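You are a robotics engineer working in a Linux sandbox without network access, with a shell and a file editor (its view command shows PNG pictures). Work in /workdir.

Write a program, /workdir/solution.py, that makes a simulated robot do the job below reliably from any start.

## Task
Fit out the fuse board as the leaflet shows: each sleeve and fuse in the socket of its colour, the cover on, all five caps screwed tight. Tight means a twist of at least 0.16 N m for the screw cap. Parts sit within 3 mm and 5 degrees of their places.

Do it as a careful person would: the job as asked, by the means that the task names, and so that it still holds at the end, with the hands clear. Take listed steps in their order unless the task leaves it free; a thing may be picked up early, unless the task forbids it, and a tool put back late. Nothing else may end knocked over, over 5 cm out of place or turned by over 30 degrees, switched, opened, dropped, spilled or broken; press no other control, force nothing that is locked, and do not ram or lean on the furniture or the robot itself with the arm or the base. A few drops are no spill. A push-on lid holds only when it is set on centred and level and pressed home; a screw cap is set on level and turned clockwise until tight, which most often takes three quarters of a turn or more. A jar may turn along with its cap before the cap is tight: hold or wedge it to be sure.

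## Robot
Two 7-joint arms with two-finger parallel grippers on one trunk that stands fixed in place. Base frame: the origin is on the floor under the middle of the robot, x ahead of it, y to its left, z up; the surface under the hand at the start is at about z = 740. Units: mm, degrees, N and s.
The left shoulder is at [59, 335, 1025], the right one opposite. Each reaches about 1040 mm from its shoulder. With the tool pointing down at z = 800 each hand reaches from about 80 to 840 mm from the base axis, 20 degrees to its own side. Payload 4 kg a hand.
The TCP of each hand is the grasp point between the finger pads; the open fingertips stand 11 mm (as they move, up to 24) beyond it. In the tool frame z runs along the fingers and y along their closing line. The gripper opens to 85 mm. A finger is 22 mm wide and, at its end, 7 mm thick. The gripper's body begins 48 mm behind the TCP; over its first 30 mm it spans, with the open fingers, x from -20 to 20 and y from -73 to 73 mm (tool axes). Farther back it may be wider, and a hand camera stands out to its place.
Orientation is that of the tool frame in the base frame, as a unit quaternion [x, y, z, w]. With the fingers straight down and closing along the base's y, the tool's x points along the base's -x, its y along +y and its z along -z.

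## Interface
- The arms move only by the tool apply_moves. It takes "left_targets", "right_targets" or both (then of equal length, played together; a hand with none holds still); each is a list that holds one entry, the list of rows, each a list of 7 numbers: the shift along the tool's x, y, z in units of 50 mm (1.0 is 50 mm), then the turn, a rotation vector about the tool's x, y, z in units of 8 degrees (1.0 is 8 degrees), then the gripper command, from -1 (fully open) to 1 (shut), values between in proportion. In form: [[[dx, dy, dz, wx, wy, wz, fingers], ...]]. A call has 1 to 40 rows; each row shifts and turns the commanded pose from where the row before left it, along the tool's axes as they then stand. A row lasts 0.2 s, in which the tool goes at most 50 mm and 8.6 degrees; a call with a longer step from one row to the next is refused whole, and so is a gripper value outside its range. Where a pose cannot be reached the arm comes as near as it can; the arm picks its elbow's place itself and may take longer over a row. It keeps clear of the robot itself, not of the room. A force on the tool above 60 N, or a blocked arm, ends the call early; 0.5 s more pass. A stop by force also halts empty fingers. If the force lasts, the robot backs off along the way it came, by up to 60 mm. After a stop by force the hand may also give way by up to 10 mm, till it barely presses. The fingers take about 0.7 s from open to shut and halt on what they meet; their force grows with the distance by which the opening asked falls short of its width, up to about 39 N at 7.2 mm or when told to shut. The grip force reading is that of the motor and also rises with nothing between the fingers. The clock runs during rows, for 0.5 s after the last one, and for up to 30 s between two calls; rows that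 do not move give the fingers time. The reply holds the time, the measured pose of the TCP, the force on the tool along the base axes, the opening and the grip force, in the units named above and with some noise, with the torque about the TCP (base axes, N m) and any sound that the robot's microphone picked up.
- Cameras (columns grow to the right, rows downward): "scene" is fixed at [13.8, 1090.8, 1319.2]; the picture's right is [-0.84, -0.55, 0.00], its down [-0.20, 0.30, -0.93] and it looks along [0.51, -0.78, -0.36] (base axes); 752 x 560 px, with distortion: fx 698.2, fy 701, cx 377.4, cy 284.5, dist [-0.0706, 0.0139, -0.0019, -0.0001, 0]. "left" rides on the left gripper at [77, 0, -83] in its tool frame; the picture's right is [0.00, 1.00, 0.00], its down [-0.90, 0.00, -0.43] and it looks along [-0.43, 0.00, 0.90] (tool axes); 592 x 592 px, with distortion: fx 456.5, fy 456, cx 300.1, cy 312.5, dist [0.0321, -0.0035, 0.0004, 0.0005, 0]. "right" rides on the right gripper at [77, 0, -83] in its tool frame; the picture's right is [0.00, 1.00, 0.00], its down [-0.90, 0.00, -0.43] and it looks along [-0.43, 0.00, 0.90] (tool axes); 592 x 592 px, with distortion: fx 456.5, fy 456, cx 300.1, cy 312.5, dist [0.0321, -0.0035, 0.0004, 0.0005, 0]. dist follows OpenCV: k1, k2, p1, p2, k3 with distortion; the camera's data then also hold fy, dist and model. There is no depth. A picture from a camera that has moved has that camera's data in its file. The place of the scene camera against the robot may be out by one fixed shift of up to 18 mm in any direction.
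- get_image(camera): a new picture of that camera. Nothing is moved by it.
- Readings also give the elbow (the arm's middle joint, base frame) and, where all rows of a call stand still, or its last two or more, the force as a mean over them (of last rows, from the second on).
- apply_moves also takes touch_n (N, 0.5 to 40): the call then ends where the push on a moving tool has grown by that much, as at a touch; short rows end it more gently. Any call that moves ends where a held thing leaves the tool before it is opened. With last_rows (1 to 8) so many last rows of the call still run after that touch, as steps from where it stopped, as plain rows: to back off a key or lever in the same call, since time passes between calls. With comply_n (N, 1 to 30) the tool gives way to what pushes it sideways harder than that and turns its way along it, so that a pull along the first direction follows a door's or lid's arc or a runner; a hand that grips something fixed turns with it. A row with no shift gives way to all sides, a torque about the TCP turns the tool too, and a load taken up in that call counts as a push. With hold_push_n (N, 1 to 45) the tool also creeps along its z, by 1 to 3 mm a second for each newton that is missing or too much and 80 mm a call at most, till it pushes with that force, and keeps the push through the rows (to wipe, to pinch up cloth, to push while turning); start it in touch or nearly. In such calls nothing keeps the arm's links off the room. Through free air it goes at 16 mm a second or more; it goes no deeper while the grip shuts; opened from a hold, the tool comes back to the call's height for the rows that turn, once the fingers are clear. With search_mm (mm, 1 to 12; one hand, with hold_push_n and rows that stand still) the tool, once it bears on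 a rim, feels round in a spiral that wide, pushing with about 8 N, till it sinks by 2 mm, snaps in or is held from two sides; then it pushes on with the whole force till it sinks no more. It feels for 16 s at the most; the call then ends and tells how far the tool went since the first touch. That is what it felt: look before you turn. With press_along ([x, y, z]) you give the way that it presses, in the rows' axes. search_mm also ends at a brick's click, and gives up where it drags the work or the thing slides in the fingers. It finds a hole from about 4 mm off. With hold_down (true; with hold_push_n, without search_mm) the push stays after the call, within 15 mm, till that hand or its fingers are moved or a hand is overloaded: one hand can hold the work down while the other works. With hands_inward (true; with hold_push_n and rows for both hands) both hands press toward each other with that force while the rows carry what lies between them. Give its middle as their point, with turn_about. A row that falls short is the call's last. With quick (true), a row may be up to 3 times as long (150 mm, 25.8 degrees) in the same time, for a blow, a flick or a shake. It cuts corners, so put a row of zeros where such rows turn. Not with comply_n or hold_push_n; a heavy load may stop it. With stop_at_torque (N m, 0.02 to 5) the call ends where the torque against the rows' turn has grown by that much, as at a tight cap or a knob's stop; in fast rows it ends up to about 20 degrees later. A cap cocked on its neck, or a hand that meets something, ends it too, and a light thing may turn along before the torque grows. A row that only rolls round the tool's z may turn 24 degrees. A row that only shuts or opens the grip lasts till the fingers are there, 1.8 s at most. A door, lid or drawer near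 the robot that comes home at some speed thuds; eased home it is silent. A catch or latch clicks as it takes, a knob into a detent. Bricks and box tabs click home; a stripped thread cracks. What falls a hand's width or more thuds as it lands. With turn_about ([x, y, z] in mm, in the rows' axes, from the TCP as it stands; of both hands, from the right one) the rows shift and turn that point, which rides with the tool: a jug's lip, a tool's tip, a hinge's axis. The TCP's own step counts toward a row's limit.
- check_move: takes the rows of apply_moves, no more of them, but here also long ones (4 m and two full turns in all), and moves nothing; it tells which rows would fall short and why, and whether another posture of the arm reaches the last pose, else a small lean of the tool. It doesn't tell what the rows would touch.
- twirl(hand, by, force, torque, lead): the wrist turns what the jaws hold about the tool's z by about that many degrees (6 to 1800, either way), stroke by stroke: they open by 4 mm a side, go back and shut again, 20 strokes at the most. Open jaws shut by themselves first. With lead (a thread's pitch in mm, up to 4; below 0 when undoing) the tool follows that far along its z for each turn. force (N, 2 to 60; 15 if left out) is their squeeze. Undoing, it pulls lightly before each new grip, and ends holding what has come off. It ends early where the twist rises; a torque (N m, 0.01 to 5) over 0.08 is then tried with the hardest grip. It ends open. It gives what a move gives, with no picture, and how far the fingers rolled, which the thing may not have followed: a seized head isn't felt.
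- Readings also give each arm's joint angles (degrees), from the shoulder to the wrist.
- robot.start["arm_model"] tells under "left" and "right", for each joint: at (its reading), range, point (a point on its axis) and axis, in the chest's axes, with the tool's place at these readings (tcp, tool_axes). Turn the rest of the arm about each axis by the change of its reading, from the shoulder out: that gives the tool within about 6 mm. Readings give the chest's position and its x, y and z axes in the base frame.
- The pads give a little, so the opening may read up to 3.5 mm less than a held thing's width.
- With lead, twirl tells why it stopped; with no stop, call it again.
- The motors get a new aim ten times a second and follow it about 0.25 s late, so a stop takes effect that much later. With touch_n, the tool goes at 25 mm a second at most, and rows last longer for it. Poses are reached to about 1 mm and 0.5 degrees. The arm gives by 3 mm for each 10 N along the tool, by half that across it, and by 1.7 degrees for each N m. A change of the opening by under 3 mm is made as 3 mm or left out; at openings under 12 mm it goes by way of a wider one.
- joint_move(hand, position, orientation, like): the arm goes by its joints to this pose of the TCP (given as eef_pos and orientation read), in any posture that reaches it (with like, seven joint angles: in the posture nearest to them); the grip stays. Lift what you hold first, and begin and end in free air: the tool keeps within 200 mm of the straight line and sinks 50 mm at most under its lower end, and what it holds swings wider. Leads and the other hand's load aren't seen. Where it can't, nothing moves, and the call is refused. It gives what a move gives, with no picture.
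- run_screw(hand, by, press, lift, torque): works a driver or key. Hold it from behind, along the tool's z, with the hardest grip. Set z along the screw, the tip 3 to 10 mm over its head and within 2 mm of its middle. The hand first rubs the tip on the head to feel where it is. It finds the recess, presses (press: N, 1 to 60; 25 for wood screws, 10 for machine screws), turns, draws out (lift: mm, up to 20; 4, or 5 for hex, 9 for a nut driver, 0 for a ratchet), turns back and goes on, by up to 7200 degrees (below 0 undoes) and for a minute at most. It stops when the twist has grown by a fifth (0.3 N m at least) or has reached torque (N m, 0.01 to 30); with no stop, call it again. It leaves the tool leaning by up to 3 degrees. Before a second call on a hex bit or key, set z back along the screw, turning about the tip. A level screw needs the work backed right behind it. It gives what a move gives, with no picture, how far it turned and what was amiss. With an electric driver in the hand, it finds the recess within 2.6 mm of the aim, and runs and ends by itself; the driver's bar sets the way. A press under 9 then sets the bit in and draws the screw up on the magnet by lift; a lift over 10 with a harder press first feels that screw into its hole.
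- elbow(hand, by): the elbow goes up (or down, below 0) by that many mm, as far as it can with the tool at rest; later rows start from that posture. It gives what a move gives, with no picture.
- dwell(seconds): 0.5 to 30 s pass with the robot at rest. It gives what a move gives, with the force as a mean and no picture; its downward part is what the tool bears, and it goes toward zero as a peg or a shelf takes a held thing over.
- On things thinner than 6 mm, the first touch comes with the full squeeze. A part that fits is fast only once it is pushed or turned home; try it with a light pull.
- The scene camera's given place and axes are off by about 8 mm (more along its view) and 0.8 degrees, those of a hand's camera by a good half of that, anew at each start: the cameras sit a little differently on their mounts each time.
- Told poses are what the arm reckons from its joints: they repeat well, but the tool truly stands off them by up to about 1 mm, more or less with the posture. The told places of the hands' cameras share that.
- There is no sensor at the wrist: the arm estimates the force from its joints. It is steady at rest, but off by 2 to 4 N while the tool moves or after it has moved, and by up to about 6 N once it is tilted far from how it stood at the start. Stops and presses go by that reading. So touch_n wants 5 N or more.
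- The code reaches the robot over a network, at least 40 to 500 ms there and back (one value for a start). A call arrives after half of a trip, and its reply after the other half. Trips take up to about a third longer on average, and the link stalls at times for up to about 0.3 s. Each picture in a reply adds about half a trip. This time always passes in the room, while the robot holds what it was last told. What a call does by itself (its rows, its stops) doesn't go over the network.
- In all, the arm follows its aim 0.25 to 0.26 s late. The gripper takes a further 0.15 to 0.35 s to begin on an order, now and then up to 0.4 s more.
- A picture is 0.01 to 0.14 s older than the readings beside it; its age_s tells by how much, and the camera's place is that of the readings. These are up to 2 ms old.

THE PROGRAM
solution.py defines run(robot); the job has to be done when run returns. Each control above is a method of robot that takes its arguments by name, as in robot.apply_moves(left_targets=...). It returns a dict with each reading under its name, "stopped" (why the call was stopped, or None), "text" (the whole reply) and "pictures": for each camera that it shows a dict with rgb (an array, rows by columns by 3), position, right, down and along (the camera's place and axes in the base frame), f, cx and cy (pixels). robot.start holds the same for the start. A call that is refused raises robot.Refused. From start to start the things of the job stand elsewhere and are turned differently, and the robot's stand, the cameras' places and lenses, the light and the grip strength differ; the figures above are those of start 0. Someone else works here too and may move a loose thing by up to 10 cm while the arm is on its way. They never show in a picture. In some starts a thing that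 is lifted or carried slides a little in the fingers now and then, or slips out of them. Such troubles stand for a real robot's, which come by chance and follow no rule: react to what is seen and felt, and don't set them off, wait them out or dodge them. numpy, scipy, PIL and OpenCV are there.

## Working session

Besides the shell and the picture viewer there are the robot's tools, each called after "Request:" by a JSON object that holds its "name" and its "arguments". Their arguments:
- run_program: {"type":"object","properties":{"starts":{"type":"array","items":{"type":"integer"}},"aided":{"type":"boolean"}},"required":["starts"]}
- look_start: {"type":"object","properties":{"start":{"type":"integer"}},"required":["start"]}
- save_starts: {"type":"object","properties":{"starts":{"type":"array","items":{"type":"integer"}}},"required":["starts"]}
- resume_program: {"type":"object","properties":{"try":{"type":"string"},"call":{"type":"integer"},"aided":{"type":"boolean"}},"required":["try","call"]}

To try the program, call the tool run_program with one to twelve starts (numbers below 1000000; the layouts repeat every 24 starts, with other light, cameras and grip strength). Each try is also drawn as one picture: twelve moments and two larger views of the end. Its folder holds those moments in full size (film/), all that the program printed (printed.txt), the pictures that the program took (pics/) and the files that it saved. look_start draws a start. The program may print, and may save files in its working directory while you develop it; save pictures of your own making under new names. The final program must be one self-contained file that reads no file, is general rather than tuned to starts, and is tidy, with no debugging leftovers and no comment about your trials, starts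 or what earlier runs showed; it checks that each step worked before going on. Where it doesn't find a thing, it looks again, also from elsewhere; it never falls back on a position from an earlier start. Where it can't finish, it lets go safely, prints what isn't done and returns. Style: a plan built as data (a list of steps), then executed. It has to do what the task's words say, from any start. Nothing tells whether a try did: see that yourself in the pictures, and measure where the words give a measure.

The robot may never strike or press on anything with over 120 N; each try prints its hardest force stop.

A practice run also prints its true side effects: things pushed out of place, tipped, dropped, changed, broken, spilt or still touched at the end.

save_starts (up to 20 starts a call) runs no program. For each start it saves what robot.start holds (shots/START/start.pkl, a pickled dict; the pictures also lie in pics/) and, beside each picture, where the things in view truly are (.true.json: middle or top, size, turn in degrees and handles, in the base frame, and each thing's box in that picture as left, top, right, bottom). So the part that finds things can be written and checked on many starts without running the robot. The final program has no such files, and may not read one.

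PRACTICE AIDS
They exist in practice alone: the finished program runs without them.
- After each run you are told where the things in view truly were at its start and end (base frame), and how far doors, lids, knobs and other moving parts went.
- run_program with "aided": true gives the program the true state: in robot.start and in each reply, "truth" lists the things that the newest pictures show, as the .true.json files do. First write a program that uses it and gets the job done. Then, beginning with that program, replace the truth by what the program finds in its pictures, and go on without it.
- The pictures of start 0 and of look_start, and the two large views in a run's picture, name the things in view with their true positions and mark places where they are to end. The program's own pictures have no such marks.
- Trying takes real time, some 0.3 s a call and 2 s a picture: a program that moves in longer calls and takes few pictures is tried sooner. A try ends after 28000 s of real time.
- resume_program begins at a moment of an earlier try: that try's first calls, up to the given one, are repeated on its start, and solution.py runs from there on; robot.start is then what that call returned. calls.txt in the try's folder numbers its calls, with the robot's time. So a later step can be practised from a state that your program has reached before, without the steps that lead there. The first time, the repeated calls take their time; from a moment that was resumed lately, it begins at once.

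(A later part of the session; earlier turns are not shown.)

View /workdir/view/sheet0.jpg

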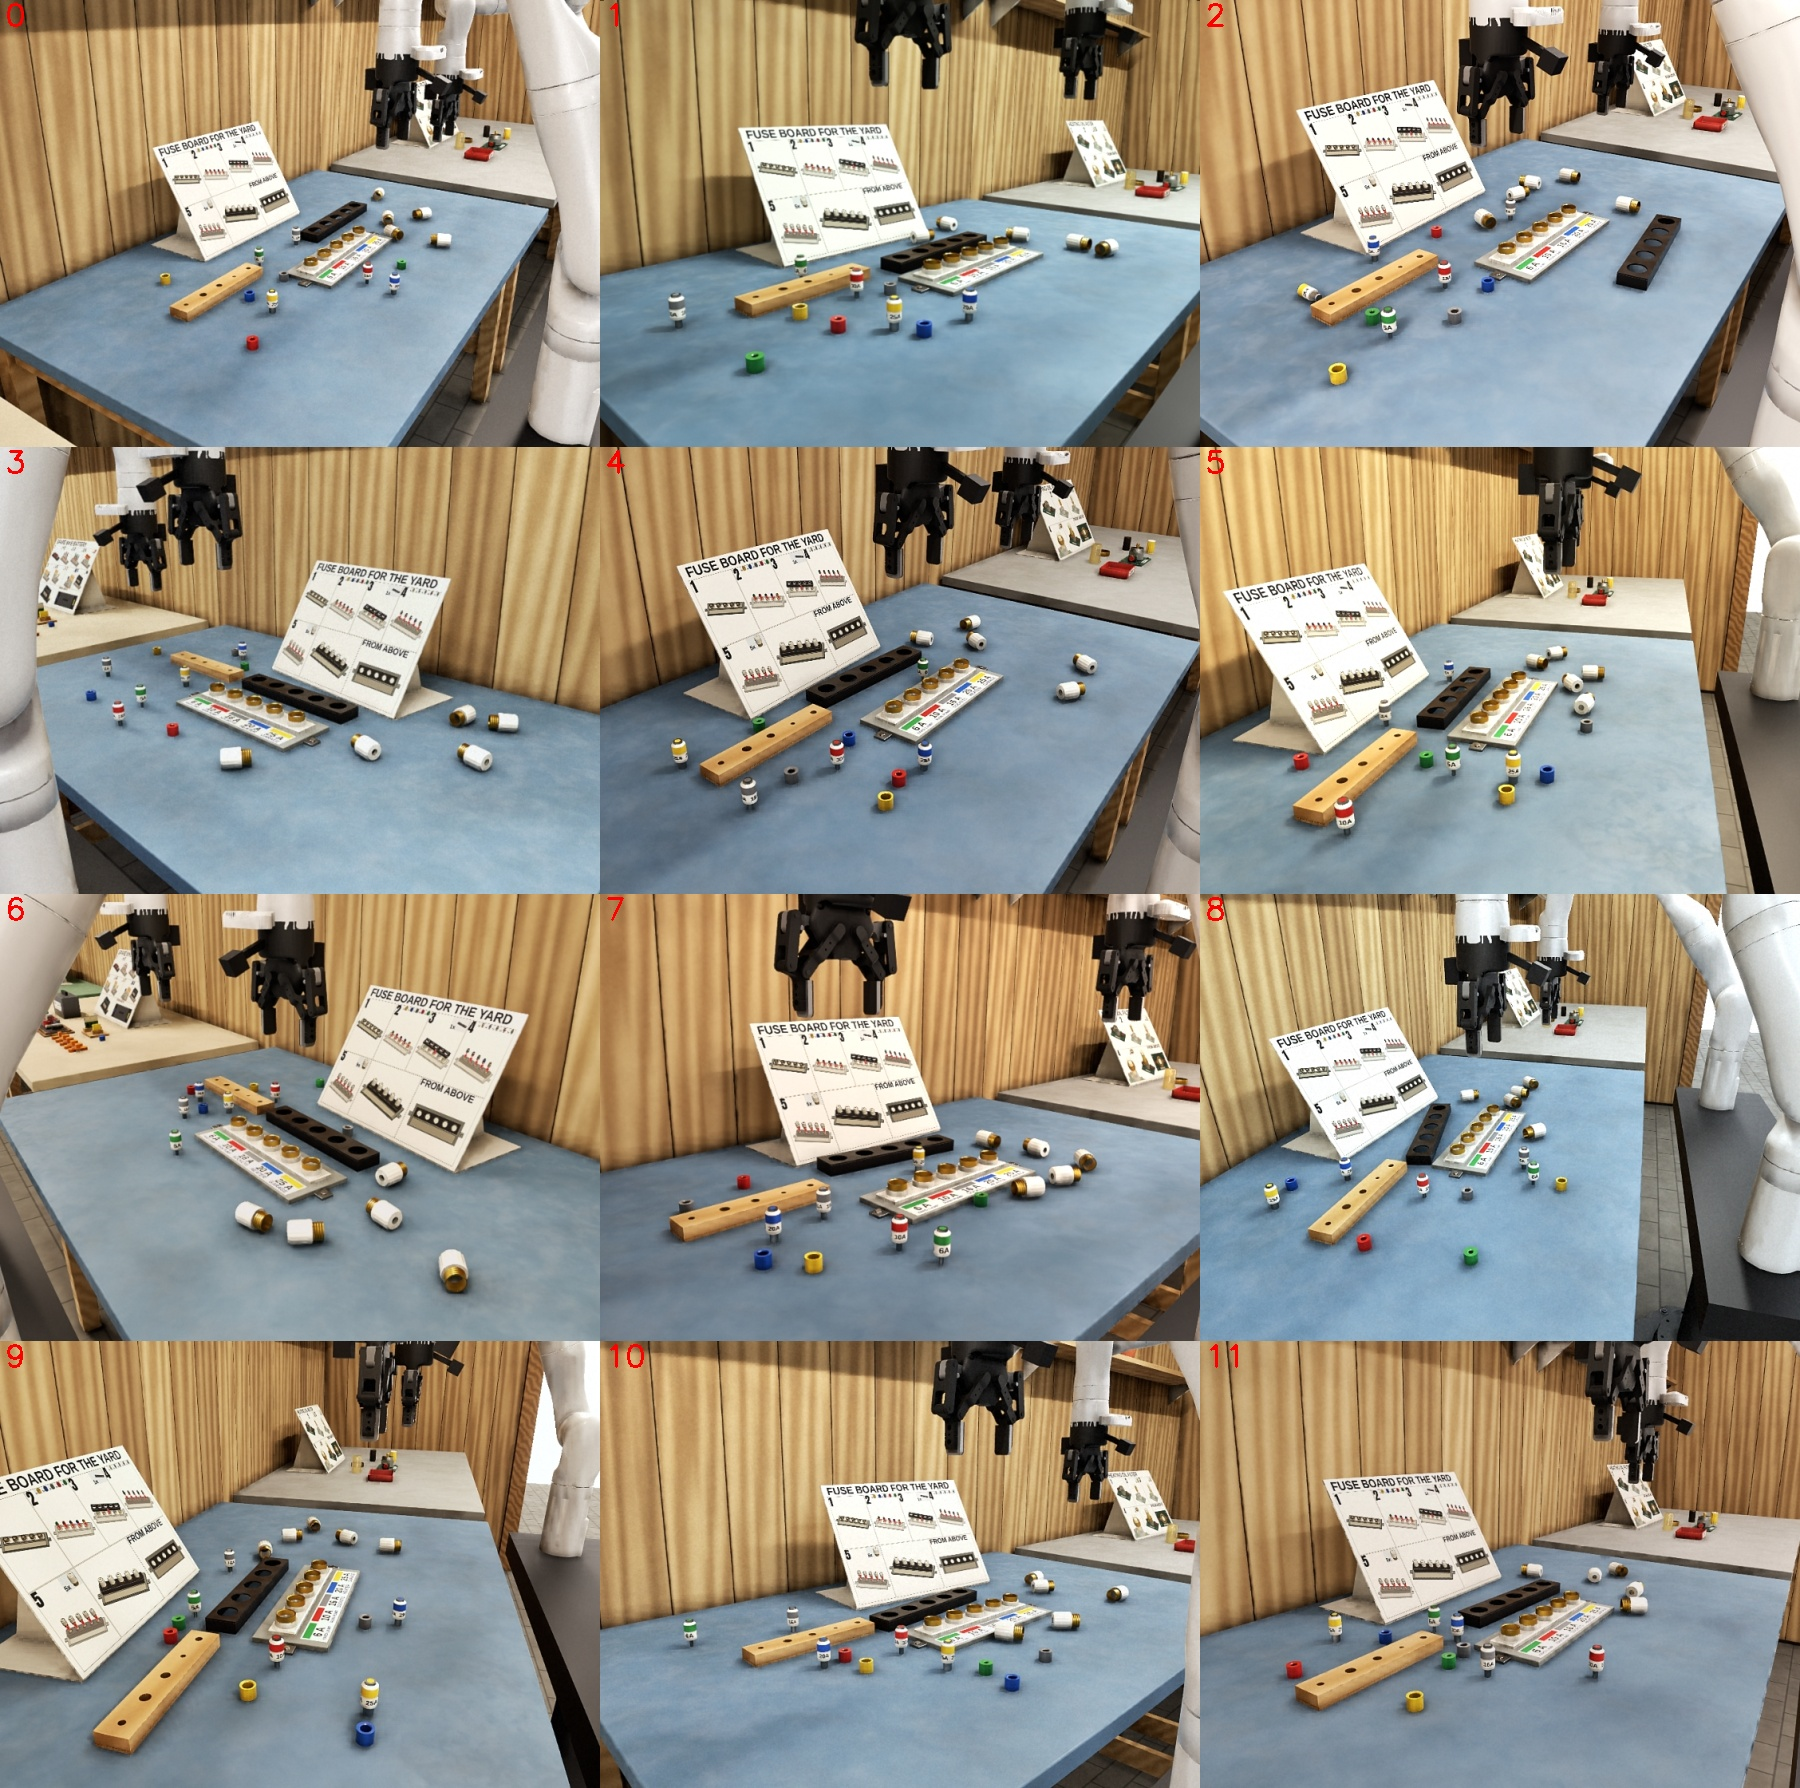

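View /workdir/view/sheet1.jpg

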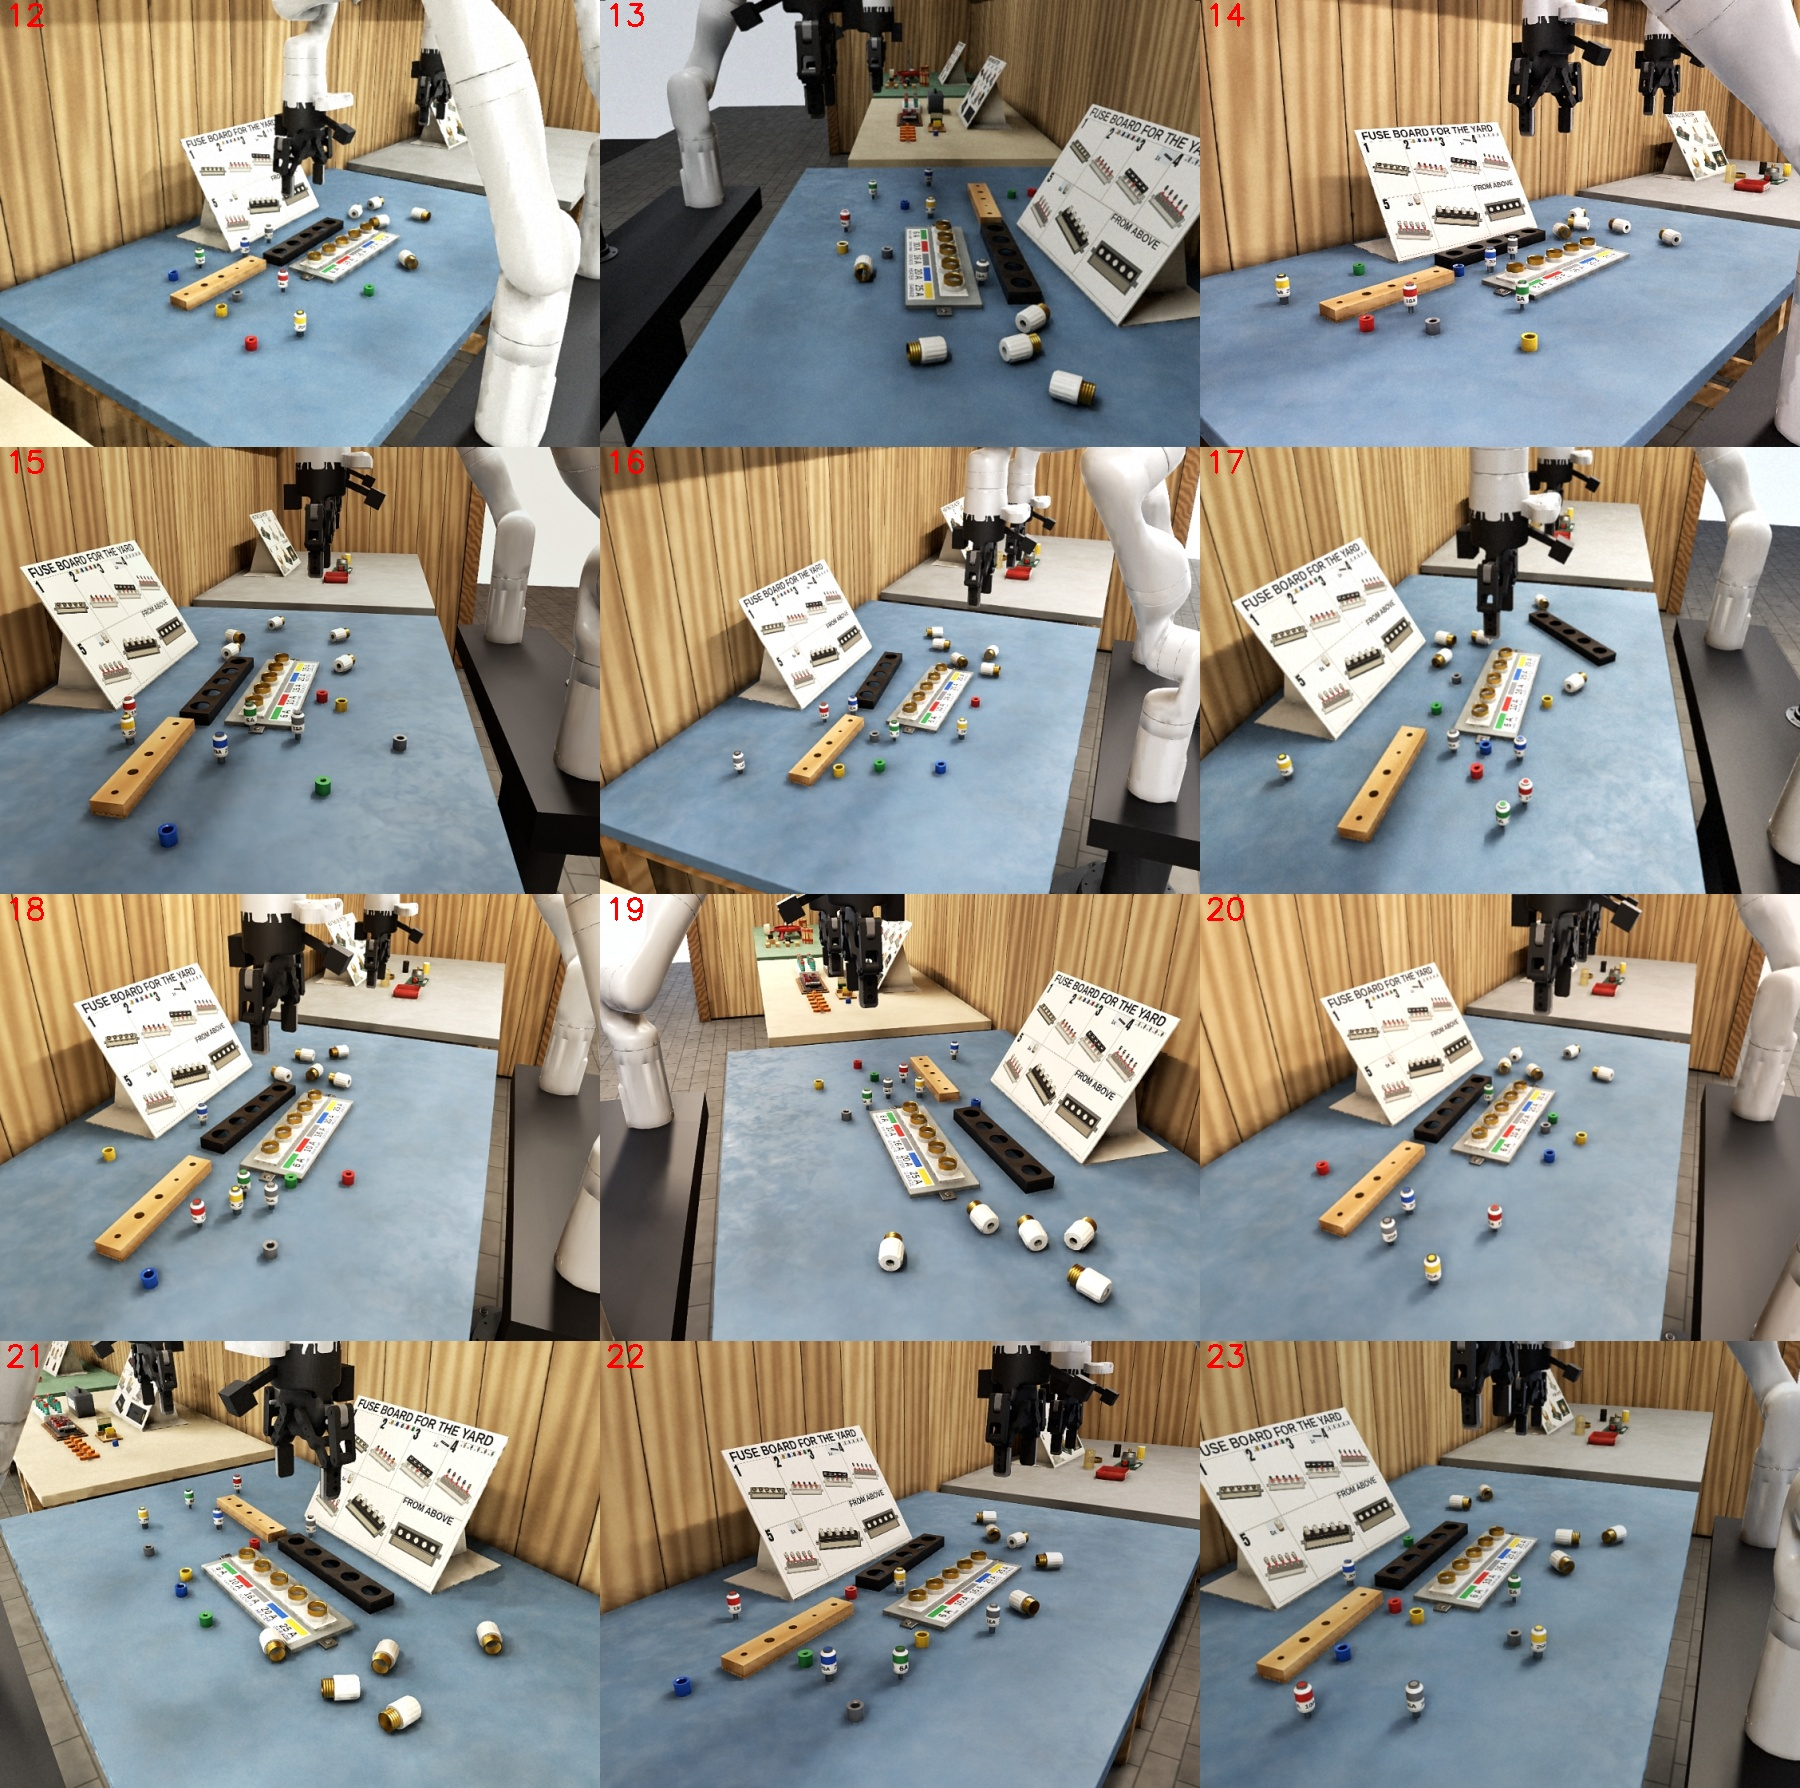

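```bash
cd /workdir; cat > dev/base0.py <<'E'
import numpy as np, cv2, pickle, time
from scipy.spatial.transform import Rotation as Rot
def rv(v): return Rot.from_rotvec(np.radians(v)).as_matrix()
DOWN=np.diag([-1.,1,-1])
def down(yaw=0,pitch=0): return rv([0,0,yaw])@DOWN@rv([0,pitch,0])
class Bot:
    def __init__(s,r):
        s.r=r; s.last=r.start; s.g={'left':-1,'right':-1}; s.n=0; s.log=[]
    def pose(s,h):
        return np.array(s.last[h+'_eef_pos']),Rot.from_quat(s.last[h+'_orientation']).as_matrix()
    def rows(s,h,p,R,step=40,ang=8,g=None):
        p0,R0=s.pose(h)
        if R is None:R=R0
        if g is not None:s.g[h]=g
        w=Rot.from_matrix(R0.T@R).as_rotvec(degrees=True)
        n=int(max(1,np.ceil(np.linalg.norm(np.array(p)-p0)/step),np.ceil(np.linalg.norm(w)/ang)))
        out=[]
        for i in range(n):
            Ri=R0@rv(w*i/n)
            out.append([*(Ri.T@(np.array(p)-p0)/n/50),*(w/n/8),s.g[h]])
        return [[float(x) for x in r] for r in out]
    def go(s,h,p,R=None,step=40,ang=8,g=None,**k):
        rows=s.rows(h,p,R,step,ang,g)
        for i in range(0,len(rows),40):
            t=time.time()
            s.last=s.r.apply_moves(**{h+'_targets':[rows[i:i+40]]},**k)
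            if s.last['stopped']: break
        q,Q=s.pose(h)
        print('go',h,np.round(p,1),'err',np.round(q-p,1),'ang',None if R is None else np.round(Rot.from_matrix(Q@R.T).as_rotvec(degrees=True),1),s.last['stopped'],'F',s.last[h+'_force'],'w',s.last[h+'_grip_width'],s.last[h+'_grip_force'],'t',s.last['time'],list(s.last.get('pictures',{})),round(time.time()-t,1))
    def snap(s,c,name):
        r=s.r.get_image(camera=c)
        pickle.dump(r,open(f'{name}.pkl','wb'))
        cv2.imwrite(f'{name}.png',r['pictures'][c]['rgb'][...,::-1])
        return r
E
cat dev/base0.py > solution.py; cat >> solution.py <<'E'
def run(robot):
    b=Bot(robot)
    print([a for a in dir(robot) if not a.startswith('_')])
    print(robot.start.get('truth'))
    b.go('left',[560,330,1000],down(0))
    print(b.last['text']); print(b.last.keys())
    b.go('right',[650,-60,950],down(0,35))
    r=b.snap('right','leaf1'); print(r['text'],r.keys())
    b.go('right',[740,60,900],down(0,35))
    b.snap('right','leaf2')
    b.go('right',[740,-100,900],down(0,35))
    b.snap('right','leaf3')
    b.go('right',[600,-50,900],down(0))
    b.snap('right','board1')
    b.go('right',[620,-50,820],down(0))
    b.snap('right','board2')
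    b.go('right',[600,-50,830],down(0,-25))
    b.snap('right','board3')
    b.go('right',[560,-100,830],down(0,0))
    b.snap('right','board4')
    b.go('right',[560,-400,830],down(0,0))
    b.snap('right','cap1')
    b.go('right',[630,-310,810],down(0,0))
    b.snap('right','cap2')
    b.go('right',[750,-220,830],down(0,0))
    b.snap('right','cover1')
    b.go('right',[500,-300,950],down(0,0))
    b.go('left',[600,280,830],down(0))
    b.snap('left','fuse1')
    b.go('left',[540,286,830],down(0,25))
    b.snap('left','fuse2')
    b.go('left',[574,411,800],down(0))
    b.snap('left','sleeve1')
    b.go('left',[574,411,950],down(0))
    print(robot.check_move(left_targets=[[[0,0,-20,0,0,0,-1]]])['text'])
E
```

```text
(no output)
```

Request:
{"name": "run_program", "arguments": {"starts": [0], "aided": true}}

```text
start 0: the program ran to its end; ended at 34 s after 30 calls; force stops 0; side effects: none; picture: runs/004_start0/film.png
truly, at the start (base frame, mm): fuse cover middle [759.0, -223.0, 752.0], turned -89.0 degrees; green gauge sleeve middle [481.0, -51.0, 749.0], turned 137.0 degrees; six amp fuse middle [771.0, 126.0, 765.0], turned 173.0 degrees; red gauge sleeve middle [574.0, 411.0, 749.0], turned -102.0 degrees; ten amp fuse middle [515.0, 66.0, 765.0], turned -32.0 degrees; grey gauge sleeve middle [681.0, 154.0, 749.0], turned 119.0 degrees; sixteen amp fuse middle [772.0, -35.0, 765.0], turned 137.0 degrees; blue gauge sleeve middle [690.0, 270.0, 749.0], turned -72.0 degrees; twenty amp fuse middle [443.0, 80.0, 765.0], turned -103.0 degrees; yellow gauge sleeve middle [898.0, 311.0, 749.0], turned 99.0 degrees; twenty-five amp fuse middle [618.0, 286.0, 765.0], turned -104.0 degrees; screw cap middle [567.0, -400.0, 757.0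], turned -168.0 degrees; screw cap middle [450.0, -233.0, 757.0], turned 156.0 degrees; screw cap middle [636.0, -310.0, 757.0], turned -111.0 degrees; screw cap middle [575.0, -214.0, 757.0], turned -71.0 degrees; screw cap middle [757.0, -502.0, 757.0], turned -119.0 degrees
truly, at the end (base frame, mm): fuse cover middle [759.0, -223.0, 752.0], turned -89.0 degrees; green gauge sleeve middle [481.0, -51.0, 749.0], turned 137.0 degrees; six amp fuse middle [771.0, 126.0, 765.0], turned 173.0 degrees; red gauge sleeve middle [574.0, 411.0, 749.0], turned -102.0 degrees; ten amp fuse middle [515.0, 66.0, 765.0], turned -32.0 degrees; grey gauge sleeve middle [681.0, 154.0, 749.0], turned 119.0 degrees; sixteen amp fuse middle [772.0, -35.0, 765.0], turned 137.0 degrees; blue gauge sleeve middle [690.0, 270.0, 749.0], turned -72.0 degrees; twenty amp fuse middle [443.0, 80.0, 765.0], turned -103.0 degrees; yellow gauge sleeve middle [898.0, 311.0, 749.0], turned 99.0 degrees; twenty-five amp fuse middle [618.0, 286.0, 765.0], turned -104.0 degrees; screw cap middle [567.0, -400.0, 757.0], turned -168.0 degrees; screw cap middle [450.0, -233.0, 757.0], turned 156.0 degrees; screw cap middle [636.0, -310.0, 757.0], turned -111.0 degrees; screw cap middle [575.0, -214.0, 757.0], turned -71.0 degrees; screw cap middle [757.0, -502.0, 757.0], turned -119.0 degrees
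t position: [-0.0, -0.1, 1024.9]
chest axes: [[1.0, 0.0, 0.0], [0.0, 1.0, 0.0], [0.0, 0.0, 1.0]]
dict_keys(['stopped', 'text', 'time', 'left_eef_pos', 'left_orientation', 'left_force', 'left_torque', 'left_grip_width', 'left_grip_force', 'left_joint angles', 'left_elbow', 'right_eef_pos', 'right_orientation', 'right_force', 'right_torque', 'right_grip_width', 'right_grip_force', 'right_joint angles', 'right_elbow', "left joints allow a turn about the tool's z of", 'chest position', 'chest axes', 'truth', 'pictures'])
go right [650 -60 950] err [-60.1 -70.   27.1] ang [  0.1 -12.5  -0. ] None F [-2.3, 0.8, -1.3] w 85.1 0.1 t 4.9 [] 0.7
taken dict_keys(['stopped', 'text', 'taken', 'truth', 'pictures'])
go right [740  60 900] err [-143.7 -182.1   73.8] ang [  0.7 -13.   -0.2] None F [-2.4, 2.1, -1.4] w 85.1 0.1 t 6.3 [] 0.4
go right [ 740 -100  900] err [-136.2  -21.1   69.1] ang [  1.2 -13.9  -0.3] None F [-1.4, 0.9, -0.6] w 85.1 0.2 t 7.6 [] 0.3
go right [600 -50 900] err [ 0.6 -0.5  0.8] ang [-0.3  0.  -0.1] None F [0.0, 0.6, -0.4] w 85.1 0.0 t 9.6 [] 0.4
go right [620 -50 820] err [-0.7  1.4  0. ] ang [-0.2  0.1 -0.1] None F [-0.2, 1.3, -0.8] w 85.1 0.5 t 11.4 [] 0.4
go right [600 -50 830] err [ 0.4 -2.8  0. ] ang [ 0.3 -0.3  0.1] None F [2.2, -1.8, -1.5] w 85.1 0.1 t 13.3 [] 0.4
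go right [ 560 -100  830] err [0.1 2.6 0.1] ang [0.  0.2 0.1] None F [-0.4, 0.1, 1.0] w 85.1 0.1 t 15.3 [] 0.4
go right [ 560 -400  830] err [-0.5 -1.1 -0.7] ang [0.1 0.1 0.2] None F [-0.3, 1.1, -0.4] w 85.1 0.1 t 18.0 [] 0.6
go right [ 630 -310  810] err [1.2 0.5 0.4] ang [-0.2  0.1  0. ] None F [-0.6, 0.2, -1.1] w 85.1 0.1 t 19.7 [] 0.4
go right [ 750 -220  830] err [ 0.3 -1.5  1.1] ang [ 0.  -0.2  0. ] None F [-0.7, 0.8, 0.9] w 85.1 0.1 t 22.5 [] 0.6
go right [ 500 -300  950] err [-0.1  1.6 -0.1] ang [ 0.  -0.2  0. ] None F [-1.3, 1.1, -1.6] w 85.1 0.1 t 26.1 [] 0.8
go left [600 280 830] err [-0.7 -0.6 -0.3] ang [0.  0.  0.1] None F [-0.3, 0.5, -0.6] w 85.1 0.0 t 27.9 [] 0.7
go left [540 286 830] err [0.8 0.4 0.6] ang [ 0.   0.1 -0.4] None F [-0.8, -1.1, 0.7] w 85.1 0.1 t 29.9 [] 0.4
go left [574 411 800] err [-0.9 -0.2 -0.4] ang [-0.3  0.1  0.2] None F [0.0, -0.4, 0.3] w 85.1 0.1 t 31.9 [] 0.4
go left [574 411 950] err [-0.2 -0.4  0.6] ang [ 0.2 -0.3  0. ] None F [-0.7, -2.9, 0.4] w 85.1 0.1 t 34.0 [] 0.5
left hand would fall short: row 1 (row 1: joint 6, 7 at its end (1 is at the shoulder); short by 751.0 mm and 0.0 degrees; no clear posture reaches the last pose from here)
```

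```bash
cd /workdir; ls runs/004_start0 runs/004_start0/pics; head -c 3000 runs/004_start0/printed.txt | cut -c1-600; cat runs/004_start0/calls.txt | cut -c1-200 | head; cat > dev/mont.py <<'E'
import sys,cv2,numpy as np
out=sys.argv[1]; cols=int(sys.argv[2]); sz=int(sys.argv[3]); fs=sys.argv[4:]
ims=[]
for f in fs:
    im=cv2.imread(f); h,w=im.shape[:2]; s=sz/max(h,w)
    im=cv2.resize(im,None,fx=s,fy=s,interpolation=cv2.INTER_AREA if s<1 else cv2.INTER_CUBIC)
    c=np.zeros((sz,sz,3),np.uint8); c[:im.shape[0],:im.shape[1]]=im[:sz,:sz]
    cv2.putText(c,f.split('/')[-1][:-4],(3,14),0,.5,(0,0,255),1); ims.append(c)
while len(ims)%cols: ims.append(ims[0]*0)
cv2.imwrite(out,np.vstack([np.hstack(ims[i:i+cols]) for i in range(0,len(ims),cols)]),[1,90])
E
cd runs/004_start0; python3 ../../dev/mont.py ../../view/m.jpg 3 592 board1.png board2.png board3.png board4.png cap1.png cap2.png cover1.png fuse1.png fuse2.png
```

```text
runs/004_start0:
board1.pkl
board1.png
board2.pkl
board2.png
board3.pkl
board3.png
board4.pkl
board4.png
calls.txt
cap1.pkl
cap1.png
cap2.pkl
cap2.png
cover1.pkl
cover1.png
film
film.png
fuse1.pkl
fuse1.png
fuse2.pkl
fuse2.png
leaf1.pkl
leaf1.png
leaf2.pkl
leaf2.png
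leaf3.pkl
leaf3.png
pics
printed.txt
sleeve1.pkl
sleeve1.png
solution.py

runs/004_start0/pics:
000_left.json
000_left.png
000_right.json
000_right.png
000_scene.json
000_scene.png
003_right.json
003_right.png
006_right.json
006_right.png
008_right.json
008_right.png
010_right.json
010_right.png
013_right.json
013_right.png
015_right.json
015_right.png
017_right.json
017_right.png
020_right.json
020_right.png
022_right.json
022_right.png
024_right.json
024_right.png
028_left.json
028_left.png
030_left.json
030_left.png
033_left.json
033_left.png
['Refused', 'start']
[{'name': 'fuse cover', 'centre': [759.0, -223.0, 752.0], 'size': [302.0, 54.0, 24.0], 'yaw': -89.0, 'tilt': 0, 'foot_top_z': [740.0, 764.0]}, {'name': 'green gauge sleeve', 'centre': [481.0, -51.0, 749.0], 'size': [22.0, 21.0, 19.0], 'yaw': 137.0, 'tilt': 0, 'foot_top_z': [740.0, 759.0]}, {'name': 'six amp fuse', 'centre': [771.0, 126.0, 765.0], 'size': [21.0, 21.0, 50.0], 'yaw': 173.0, 'tilt': 0, 'foot_top_z': [740.0, 790.0]}, {'name': 'red gauge sleeve', 'centre': [574.0, 411.0, 749.0], 'size': [22.0, 21.0, 19.0], 'yaw': -102.0, 'tilt': 0, 'foot_top_z': [740.0, 759.0]}, {'name': 'ten amp fu
go left [ 560  330 1000] err [0.6 0.2 0.9] ang [-0.2  0.1  0.1] None F [-1.2, -1.5, 0.3] w 85.1 0.0 t 1.9 [] 0.5
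time: 1.9
left_eef_pos: [560.6, 330.2, 1000.9]
left_orientation: [-0.001, 1.0, -0.002, -0.001]
left_force: [-1.2, -1.5, 0.3]
left_torque: [0.23, -0.21, 0.1]
left_grip_width: 85.1
left_grip_force: 0.0
left_joint angles: [-25.0, 34.9, -44.4, 76.4, 23.9, 78.2, 161.0]
left_elbow: [272.1, 437.1, 1372.0]
right_eef_pos: [477.0, -260.8, 1026.3]
right_orientation: [0.0, 1.0, 0.001, 0.001]
right_force: [0.4, 0.3, -0.3]
right_torque: [0.03, 0.03, -0.05]
right_grip_width: 85.1
right_grip_force: 0.1
right_joint angles: [-35.9, 37.7, -79.4, 88.6, 37.1, 84.5, 13
1 1.9 s apply_moves
2 4.9 s apply_moves
3 5.2 s get_image
4 6.3 s apply_moves
5 6.5 s get_image
6 7.6 s apply_moves
7 7.9 s get_image
8 9.6 s apply_moves
9 9.9 s get_image
10 11.4 s apply_moves
```

View /workdir/view/m.jpg

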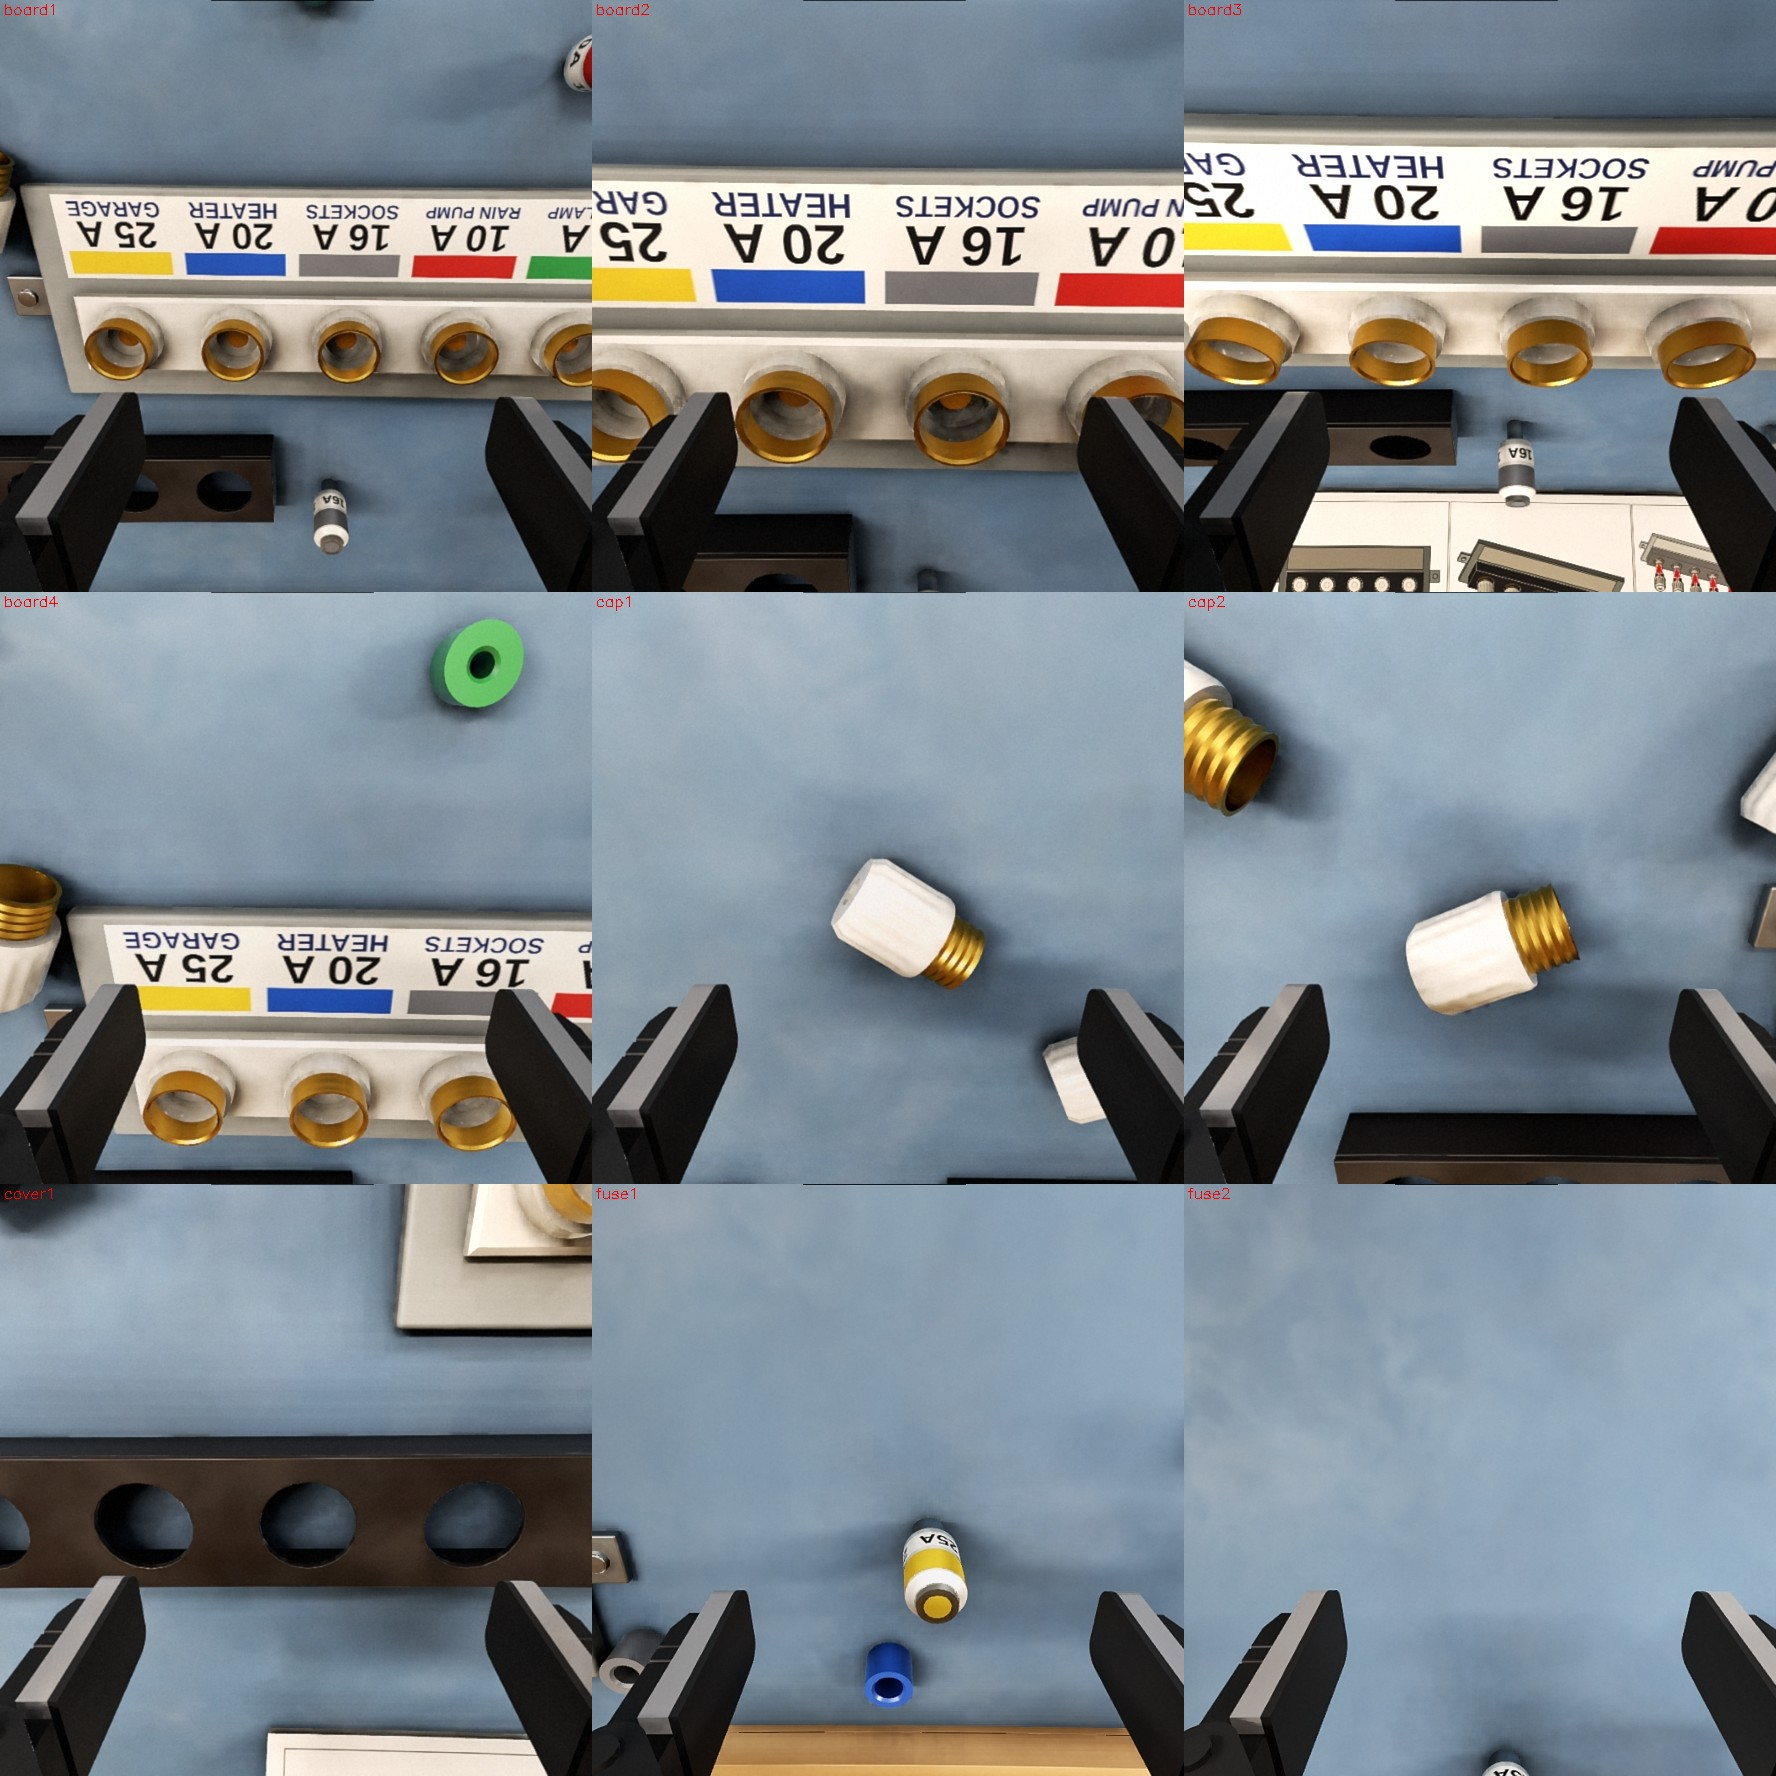

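```bash
cd /workdir; cat dev/base0.py > solution.py; cat >> solution.py <<'E'
def run(robot):
    b=Bot(robot)
    b.go('left',[560,380,1000],down(0))
    b.go('right',[600,-30,1050],down(0,-30))
    b.snap('right','leaf1')
    b.go('right',[780,70,1000],down(0,-30))
    b.snap('right','leaf2')
    b.go('right',[780,-100,1000],down(0,-30))
    b.snap('right','leaf3')
    b.go('right',[760,70,900],down(0,-35))
    b.snap('right','leaf4')
    b.go('right',[760,-100,900],down(0,-35))
    b.snap('right','leaf5')
    k=0
    for yaw in (0,-60,-120,60):
      for z in (830,900):
        R=down(yaw)
        c=np.array([640,-45,z])
        b.go('right',c-R[:,0]*(10 if z==830 else 0),R)
        b.snap('right',f'cal{k}'); k+=1
    b.go('right',[700,-45,830],down(0,0))
    b.snap('right',f'cal{k}'); k+=1
    b.go('right',[700,-157,830],down(0,0))
    b.snap('right',f'cal{k}'); k+=1
    b.go('right',[560,-140,850],down(0,-50))
    b.go('right',[600,-140,815],down(0,-50))
    b.snap('right',f'side1')
    b.go('right',[560,-140,900],down(0,-50))
    b.go('right',[500,-300,950],down(0,0))
    b.go('left',[560,286,880],down(0,-50))
    b.go('left',[560,286,800],down(0,-50))
    b.snap('left','side2')
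    b.go('left',[530,411,800],down(0,-50))
    b.snap('left','side3')
    b.go('left',[530,411,900],down(0,0))
    b.go('right',[530,-400,900],down(0,-50))
    b.go('right',[530,-400,800],down(0,-50))
    b.snap('right','side4')
    b.go('right',[530,-400,900],down(0,0))
    for g in (-1,-0.5,0,0.3,0.5,0.7,1):
        b.last=robot.apply_moves(right_targets=[[[0,0,0,0,0,0,g]]])
        print(g,b.last['right_grip_width'],b.last['right_grip_force'],b.last['time'])
        b.snap('right',f'fing{g}')
    print(b.last['text'])
E
```

```text
(no output)
```

Request:
{"name": "run_program", "arguments": {"starts": [0]}}

```text
start 0: the program ran to its end; ended at 80 s after 60 calls; force stops 0; side effects: none; picture: runs/005_start0/film.png
truly, at the start (base frame, mm): fuse cover middle [759.0, -223.0, 752.0], turned -89.0 degrees; green gauge sleeve middle [481.0, -51.0, 749.0], turned 137.0 degrees; six amp fuse middle [771.0, 126.0, 765.0], turned 173.0 degrees; red gauge sleeve middle [574.0, 411.0, 749.0], turned -102.0 degrees; ten amp fuse middle [515.0, 66.0, 765.0], turned -32.0 degrees; grey gauge sleeve middle [681.0, 154.0, 749.0], turned 119.0 degrees; sixteen amp fuse middle [772.0, -35.0, 765.0], turned 137.0 degrees; blue gauge sleeve middle [690.0, 270.0, 749.0], turned -72.0 degrees; twenty amp fuse middle [443.0, 80.0, 765.0], turned -103.0 degrees; yellow gauge sleeve middle [898.0, 311.0, 749.0], turned 99.0 degrees; twenty-five amp fuse middle [618.0, 286.0, 765.0], turned -104.0 degrees; screw cap middle [567.0, -400.0, 757.0], turned -168.0 degrees; screw cap middle [450.0, -233.0, 757.0], turned 156.0 degrees; screw cap middle [636.0, -310.0, 757.0], turned -111.0 degrees; screw cap middle [575.0, -214.0, 757.0], turned -71.0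 degrees; screw cap middle [757.0, -502.0, 757.0], turned -119.0 degrees
truly, at the end (base frame, mm): fuse cover middle [759.0, -223.0, 752.0], turned -89.0 degrees; green gauge sleeve middle [481.0, -51.0, 749.0], turned 137.0 degrees; six amp fuse middle [771.0, 126.0, 765.0], turned 173.0 degrees; red gauge sleeve middle [574.0, 411.0, 749.0], turned -102.0 degrees; ten amp fuse middle [515.0, 66.0, 765.0], turned -32.0 degrees; grey gauge sleeve middle [681.0, 154.0, 749.0], turned 119.0 degrees; sixteen amp fuse middle [772.0, -35.0, 765.0], turned 137.0 degrees; blue gauge sleeve middle [690.0, 270.0, 749.0], turned -72.0 degrees; twenty amp fuse middle [443.0, 80.0, 765.0], turned -103.0 degrees; yellow gauge sleeve middle [898.0, 311.0, 749.0], turned 99.0 degrees; twenty-five amp fuse middle [618.0, 286.0, 765.0], turned -104.0 degrees; screw cap middle [567.0, -400.0, 757.0], turned -168.0 degrees; screw cap middle [450.0, -233.0, 757.0], turned 156.0 degrees; screw cap middle [636.0, -310.0, 757.0], turned -111.0 degrees; screw cap middle [575.0, -214.0, 757.0], turned -71.0 degrees; screw cap middle [757.0, -502.0, 757.0], turned -119.0 degrees
 F [-0.2, 1.5, -1.1] w 85.1 0.1 t 37.8 [] 0.3
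go right [700 -45 830] err [-0.3  0.2  0.1] ang [0.1 0.  0.1] None F [-1.3, 1.2, -2.7] w 85.1 0.0 t 40.5 [] 0.5
go right [ 700 -157  830] err [-0.6  0.   0.1] ang [ 0.3 -0.2 -0.1] None F [-1.0, 1.0, -1.4] w 85.1 0.2 t 42.2 [] 0.4
go right [ 560 -140  850] err [ 0.5 -1.1  0.8] ang [-0.1  0.1  0.2] None F [2.1, -1.2, -1.4] w 85.1 0.0 t 45.0 [] 0.5
go right [ 600 -140  815] err [ 0.4 -0.1 -1.2] ang [-0.3 -0.1 -0.1] None F [3.1, -2.1, -1.3] w 85.1 0.1 t 46.1 [] 0.3
go right [ 560 -140  900] err [-0.5  0.3  1.1] ang [-0.2 -0.2 -0.1] None F [2.4, -1.6, -1.1] w 85.1 0.0 t 47.9 [] 0.3
go right [ 500 -300  950] err [ 0.7 -0.7  0.4] ang [0.5 0.3 0.2] None F [0.4, 0.5, -0.7] w 85.1 0.1 t 50.0 [] 0.7
go left [560 286 880] err [-0.1 -0.1  0.5] ang [-0.3 -0.1 -0.2] None F [0.6, 0.5, 0.1] w 85.1 0.0 t 54.4 [] 0.9
go left [560 286 800] err [-0.1  0.2 -0.4] ang [ 0.4 -0.1 -0.2] None F [0.8, 1.4, -2.2] w 85.1 0.1 t 55.8 [] 0.6
go left [530 411 800] err [-1.1  0.3  0.3] ang [-0.1  0.2 -0. ] None F [0.1, 0.9, -1.4] w 85.1 0.1 t 57.8 [] 0.4
go left [530 411 900] err [ 0.6 -1.1 -0.2] ang [ 0.1 -0.2 -0.1] None F [-0.8, -2.0, 1.1] w 85.1 0.2 t 61.1 [] 0.7
go right [ 530 -400  900] err [-0.9 -1.1 -0.1] ang [-0.1  0.1 -0.2] None F [1.7, -3.1, -0.9] w 85.1 0.1 t 63.3 [] 0.7
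go right [ 530 -400  800] err [1.1 0.8 0. ] ang [ 0.  -0.1  0. ] None F [2.5, -1.9, -1.4] w 85.1 0.1 t 64.8 [] 0.3
go right [ 530 -400  900] err [-0.4  0.5  0.5] ang [-0.3 -0.3  0. ] None F [-1.4, 2.5, -0.4] w 85.1 0.0 t 67.8 [] 0.7
-1 85.1 0.0 68.8
-0.5 64.0 0.1 70.7
0 42.0 0.0 72.5
0.3 29.9 0.2 74.2
0.5 21.1 0.1 76.2
0.7 13.2 0.0 77.8
1 0.0 29.9 79.5
time: 79.5
left_eef_pos: [530.0, 410.6, 900.0]
left_orientation: [-0.004, 1.0, 0.0, 0.002]
left_force: [-0.5, -0.6, 1.2]
left_mean force: [-0.55, -0.62, 1.22]
left_torque: [0.05, -0.16, 0.05]
left_grip_width: 85.1
left_grip_force: 0.0
left_joint angles: [-48.4, 55.6, -77.1, 91.8, 55.4, 78.2, 143.9]
left_elbow: [280.1, 594.1, 1268.0]
right_eef_pos: [529.6, -399.4, 900.5]
right_orientation: [0.0, 1.0, 0.0, 0.001]
right_force: [-1.8, 2.3, 0.1]
right_mean force: [-1.77, 2.33, 0.1]
right_torque: [-0.37, -0.17, -0.22]
right_grip_width: 0.0
right_grip_force: 29.9
right_joint angles: [-48.0, 65.9, -91.3, 92.1, 66.0, 90.3, 135.6]
right_elbow: [305.8, -621.9, 1202.1]
right joints allow a turn about the tool's z of: [360.0, -40.0]
chest position: [-0.0, -0.1, 1024.9]
chest axes: [[1.0, 0.0, 0.0], [0.0, 1.0, 0.0], [0.0, 0.0, 1.0]]
```

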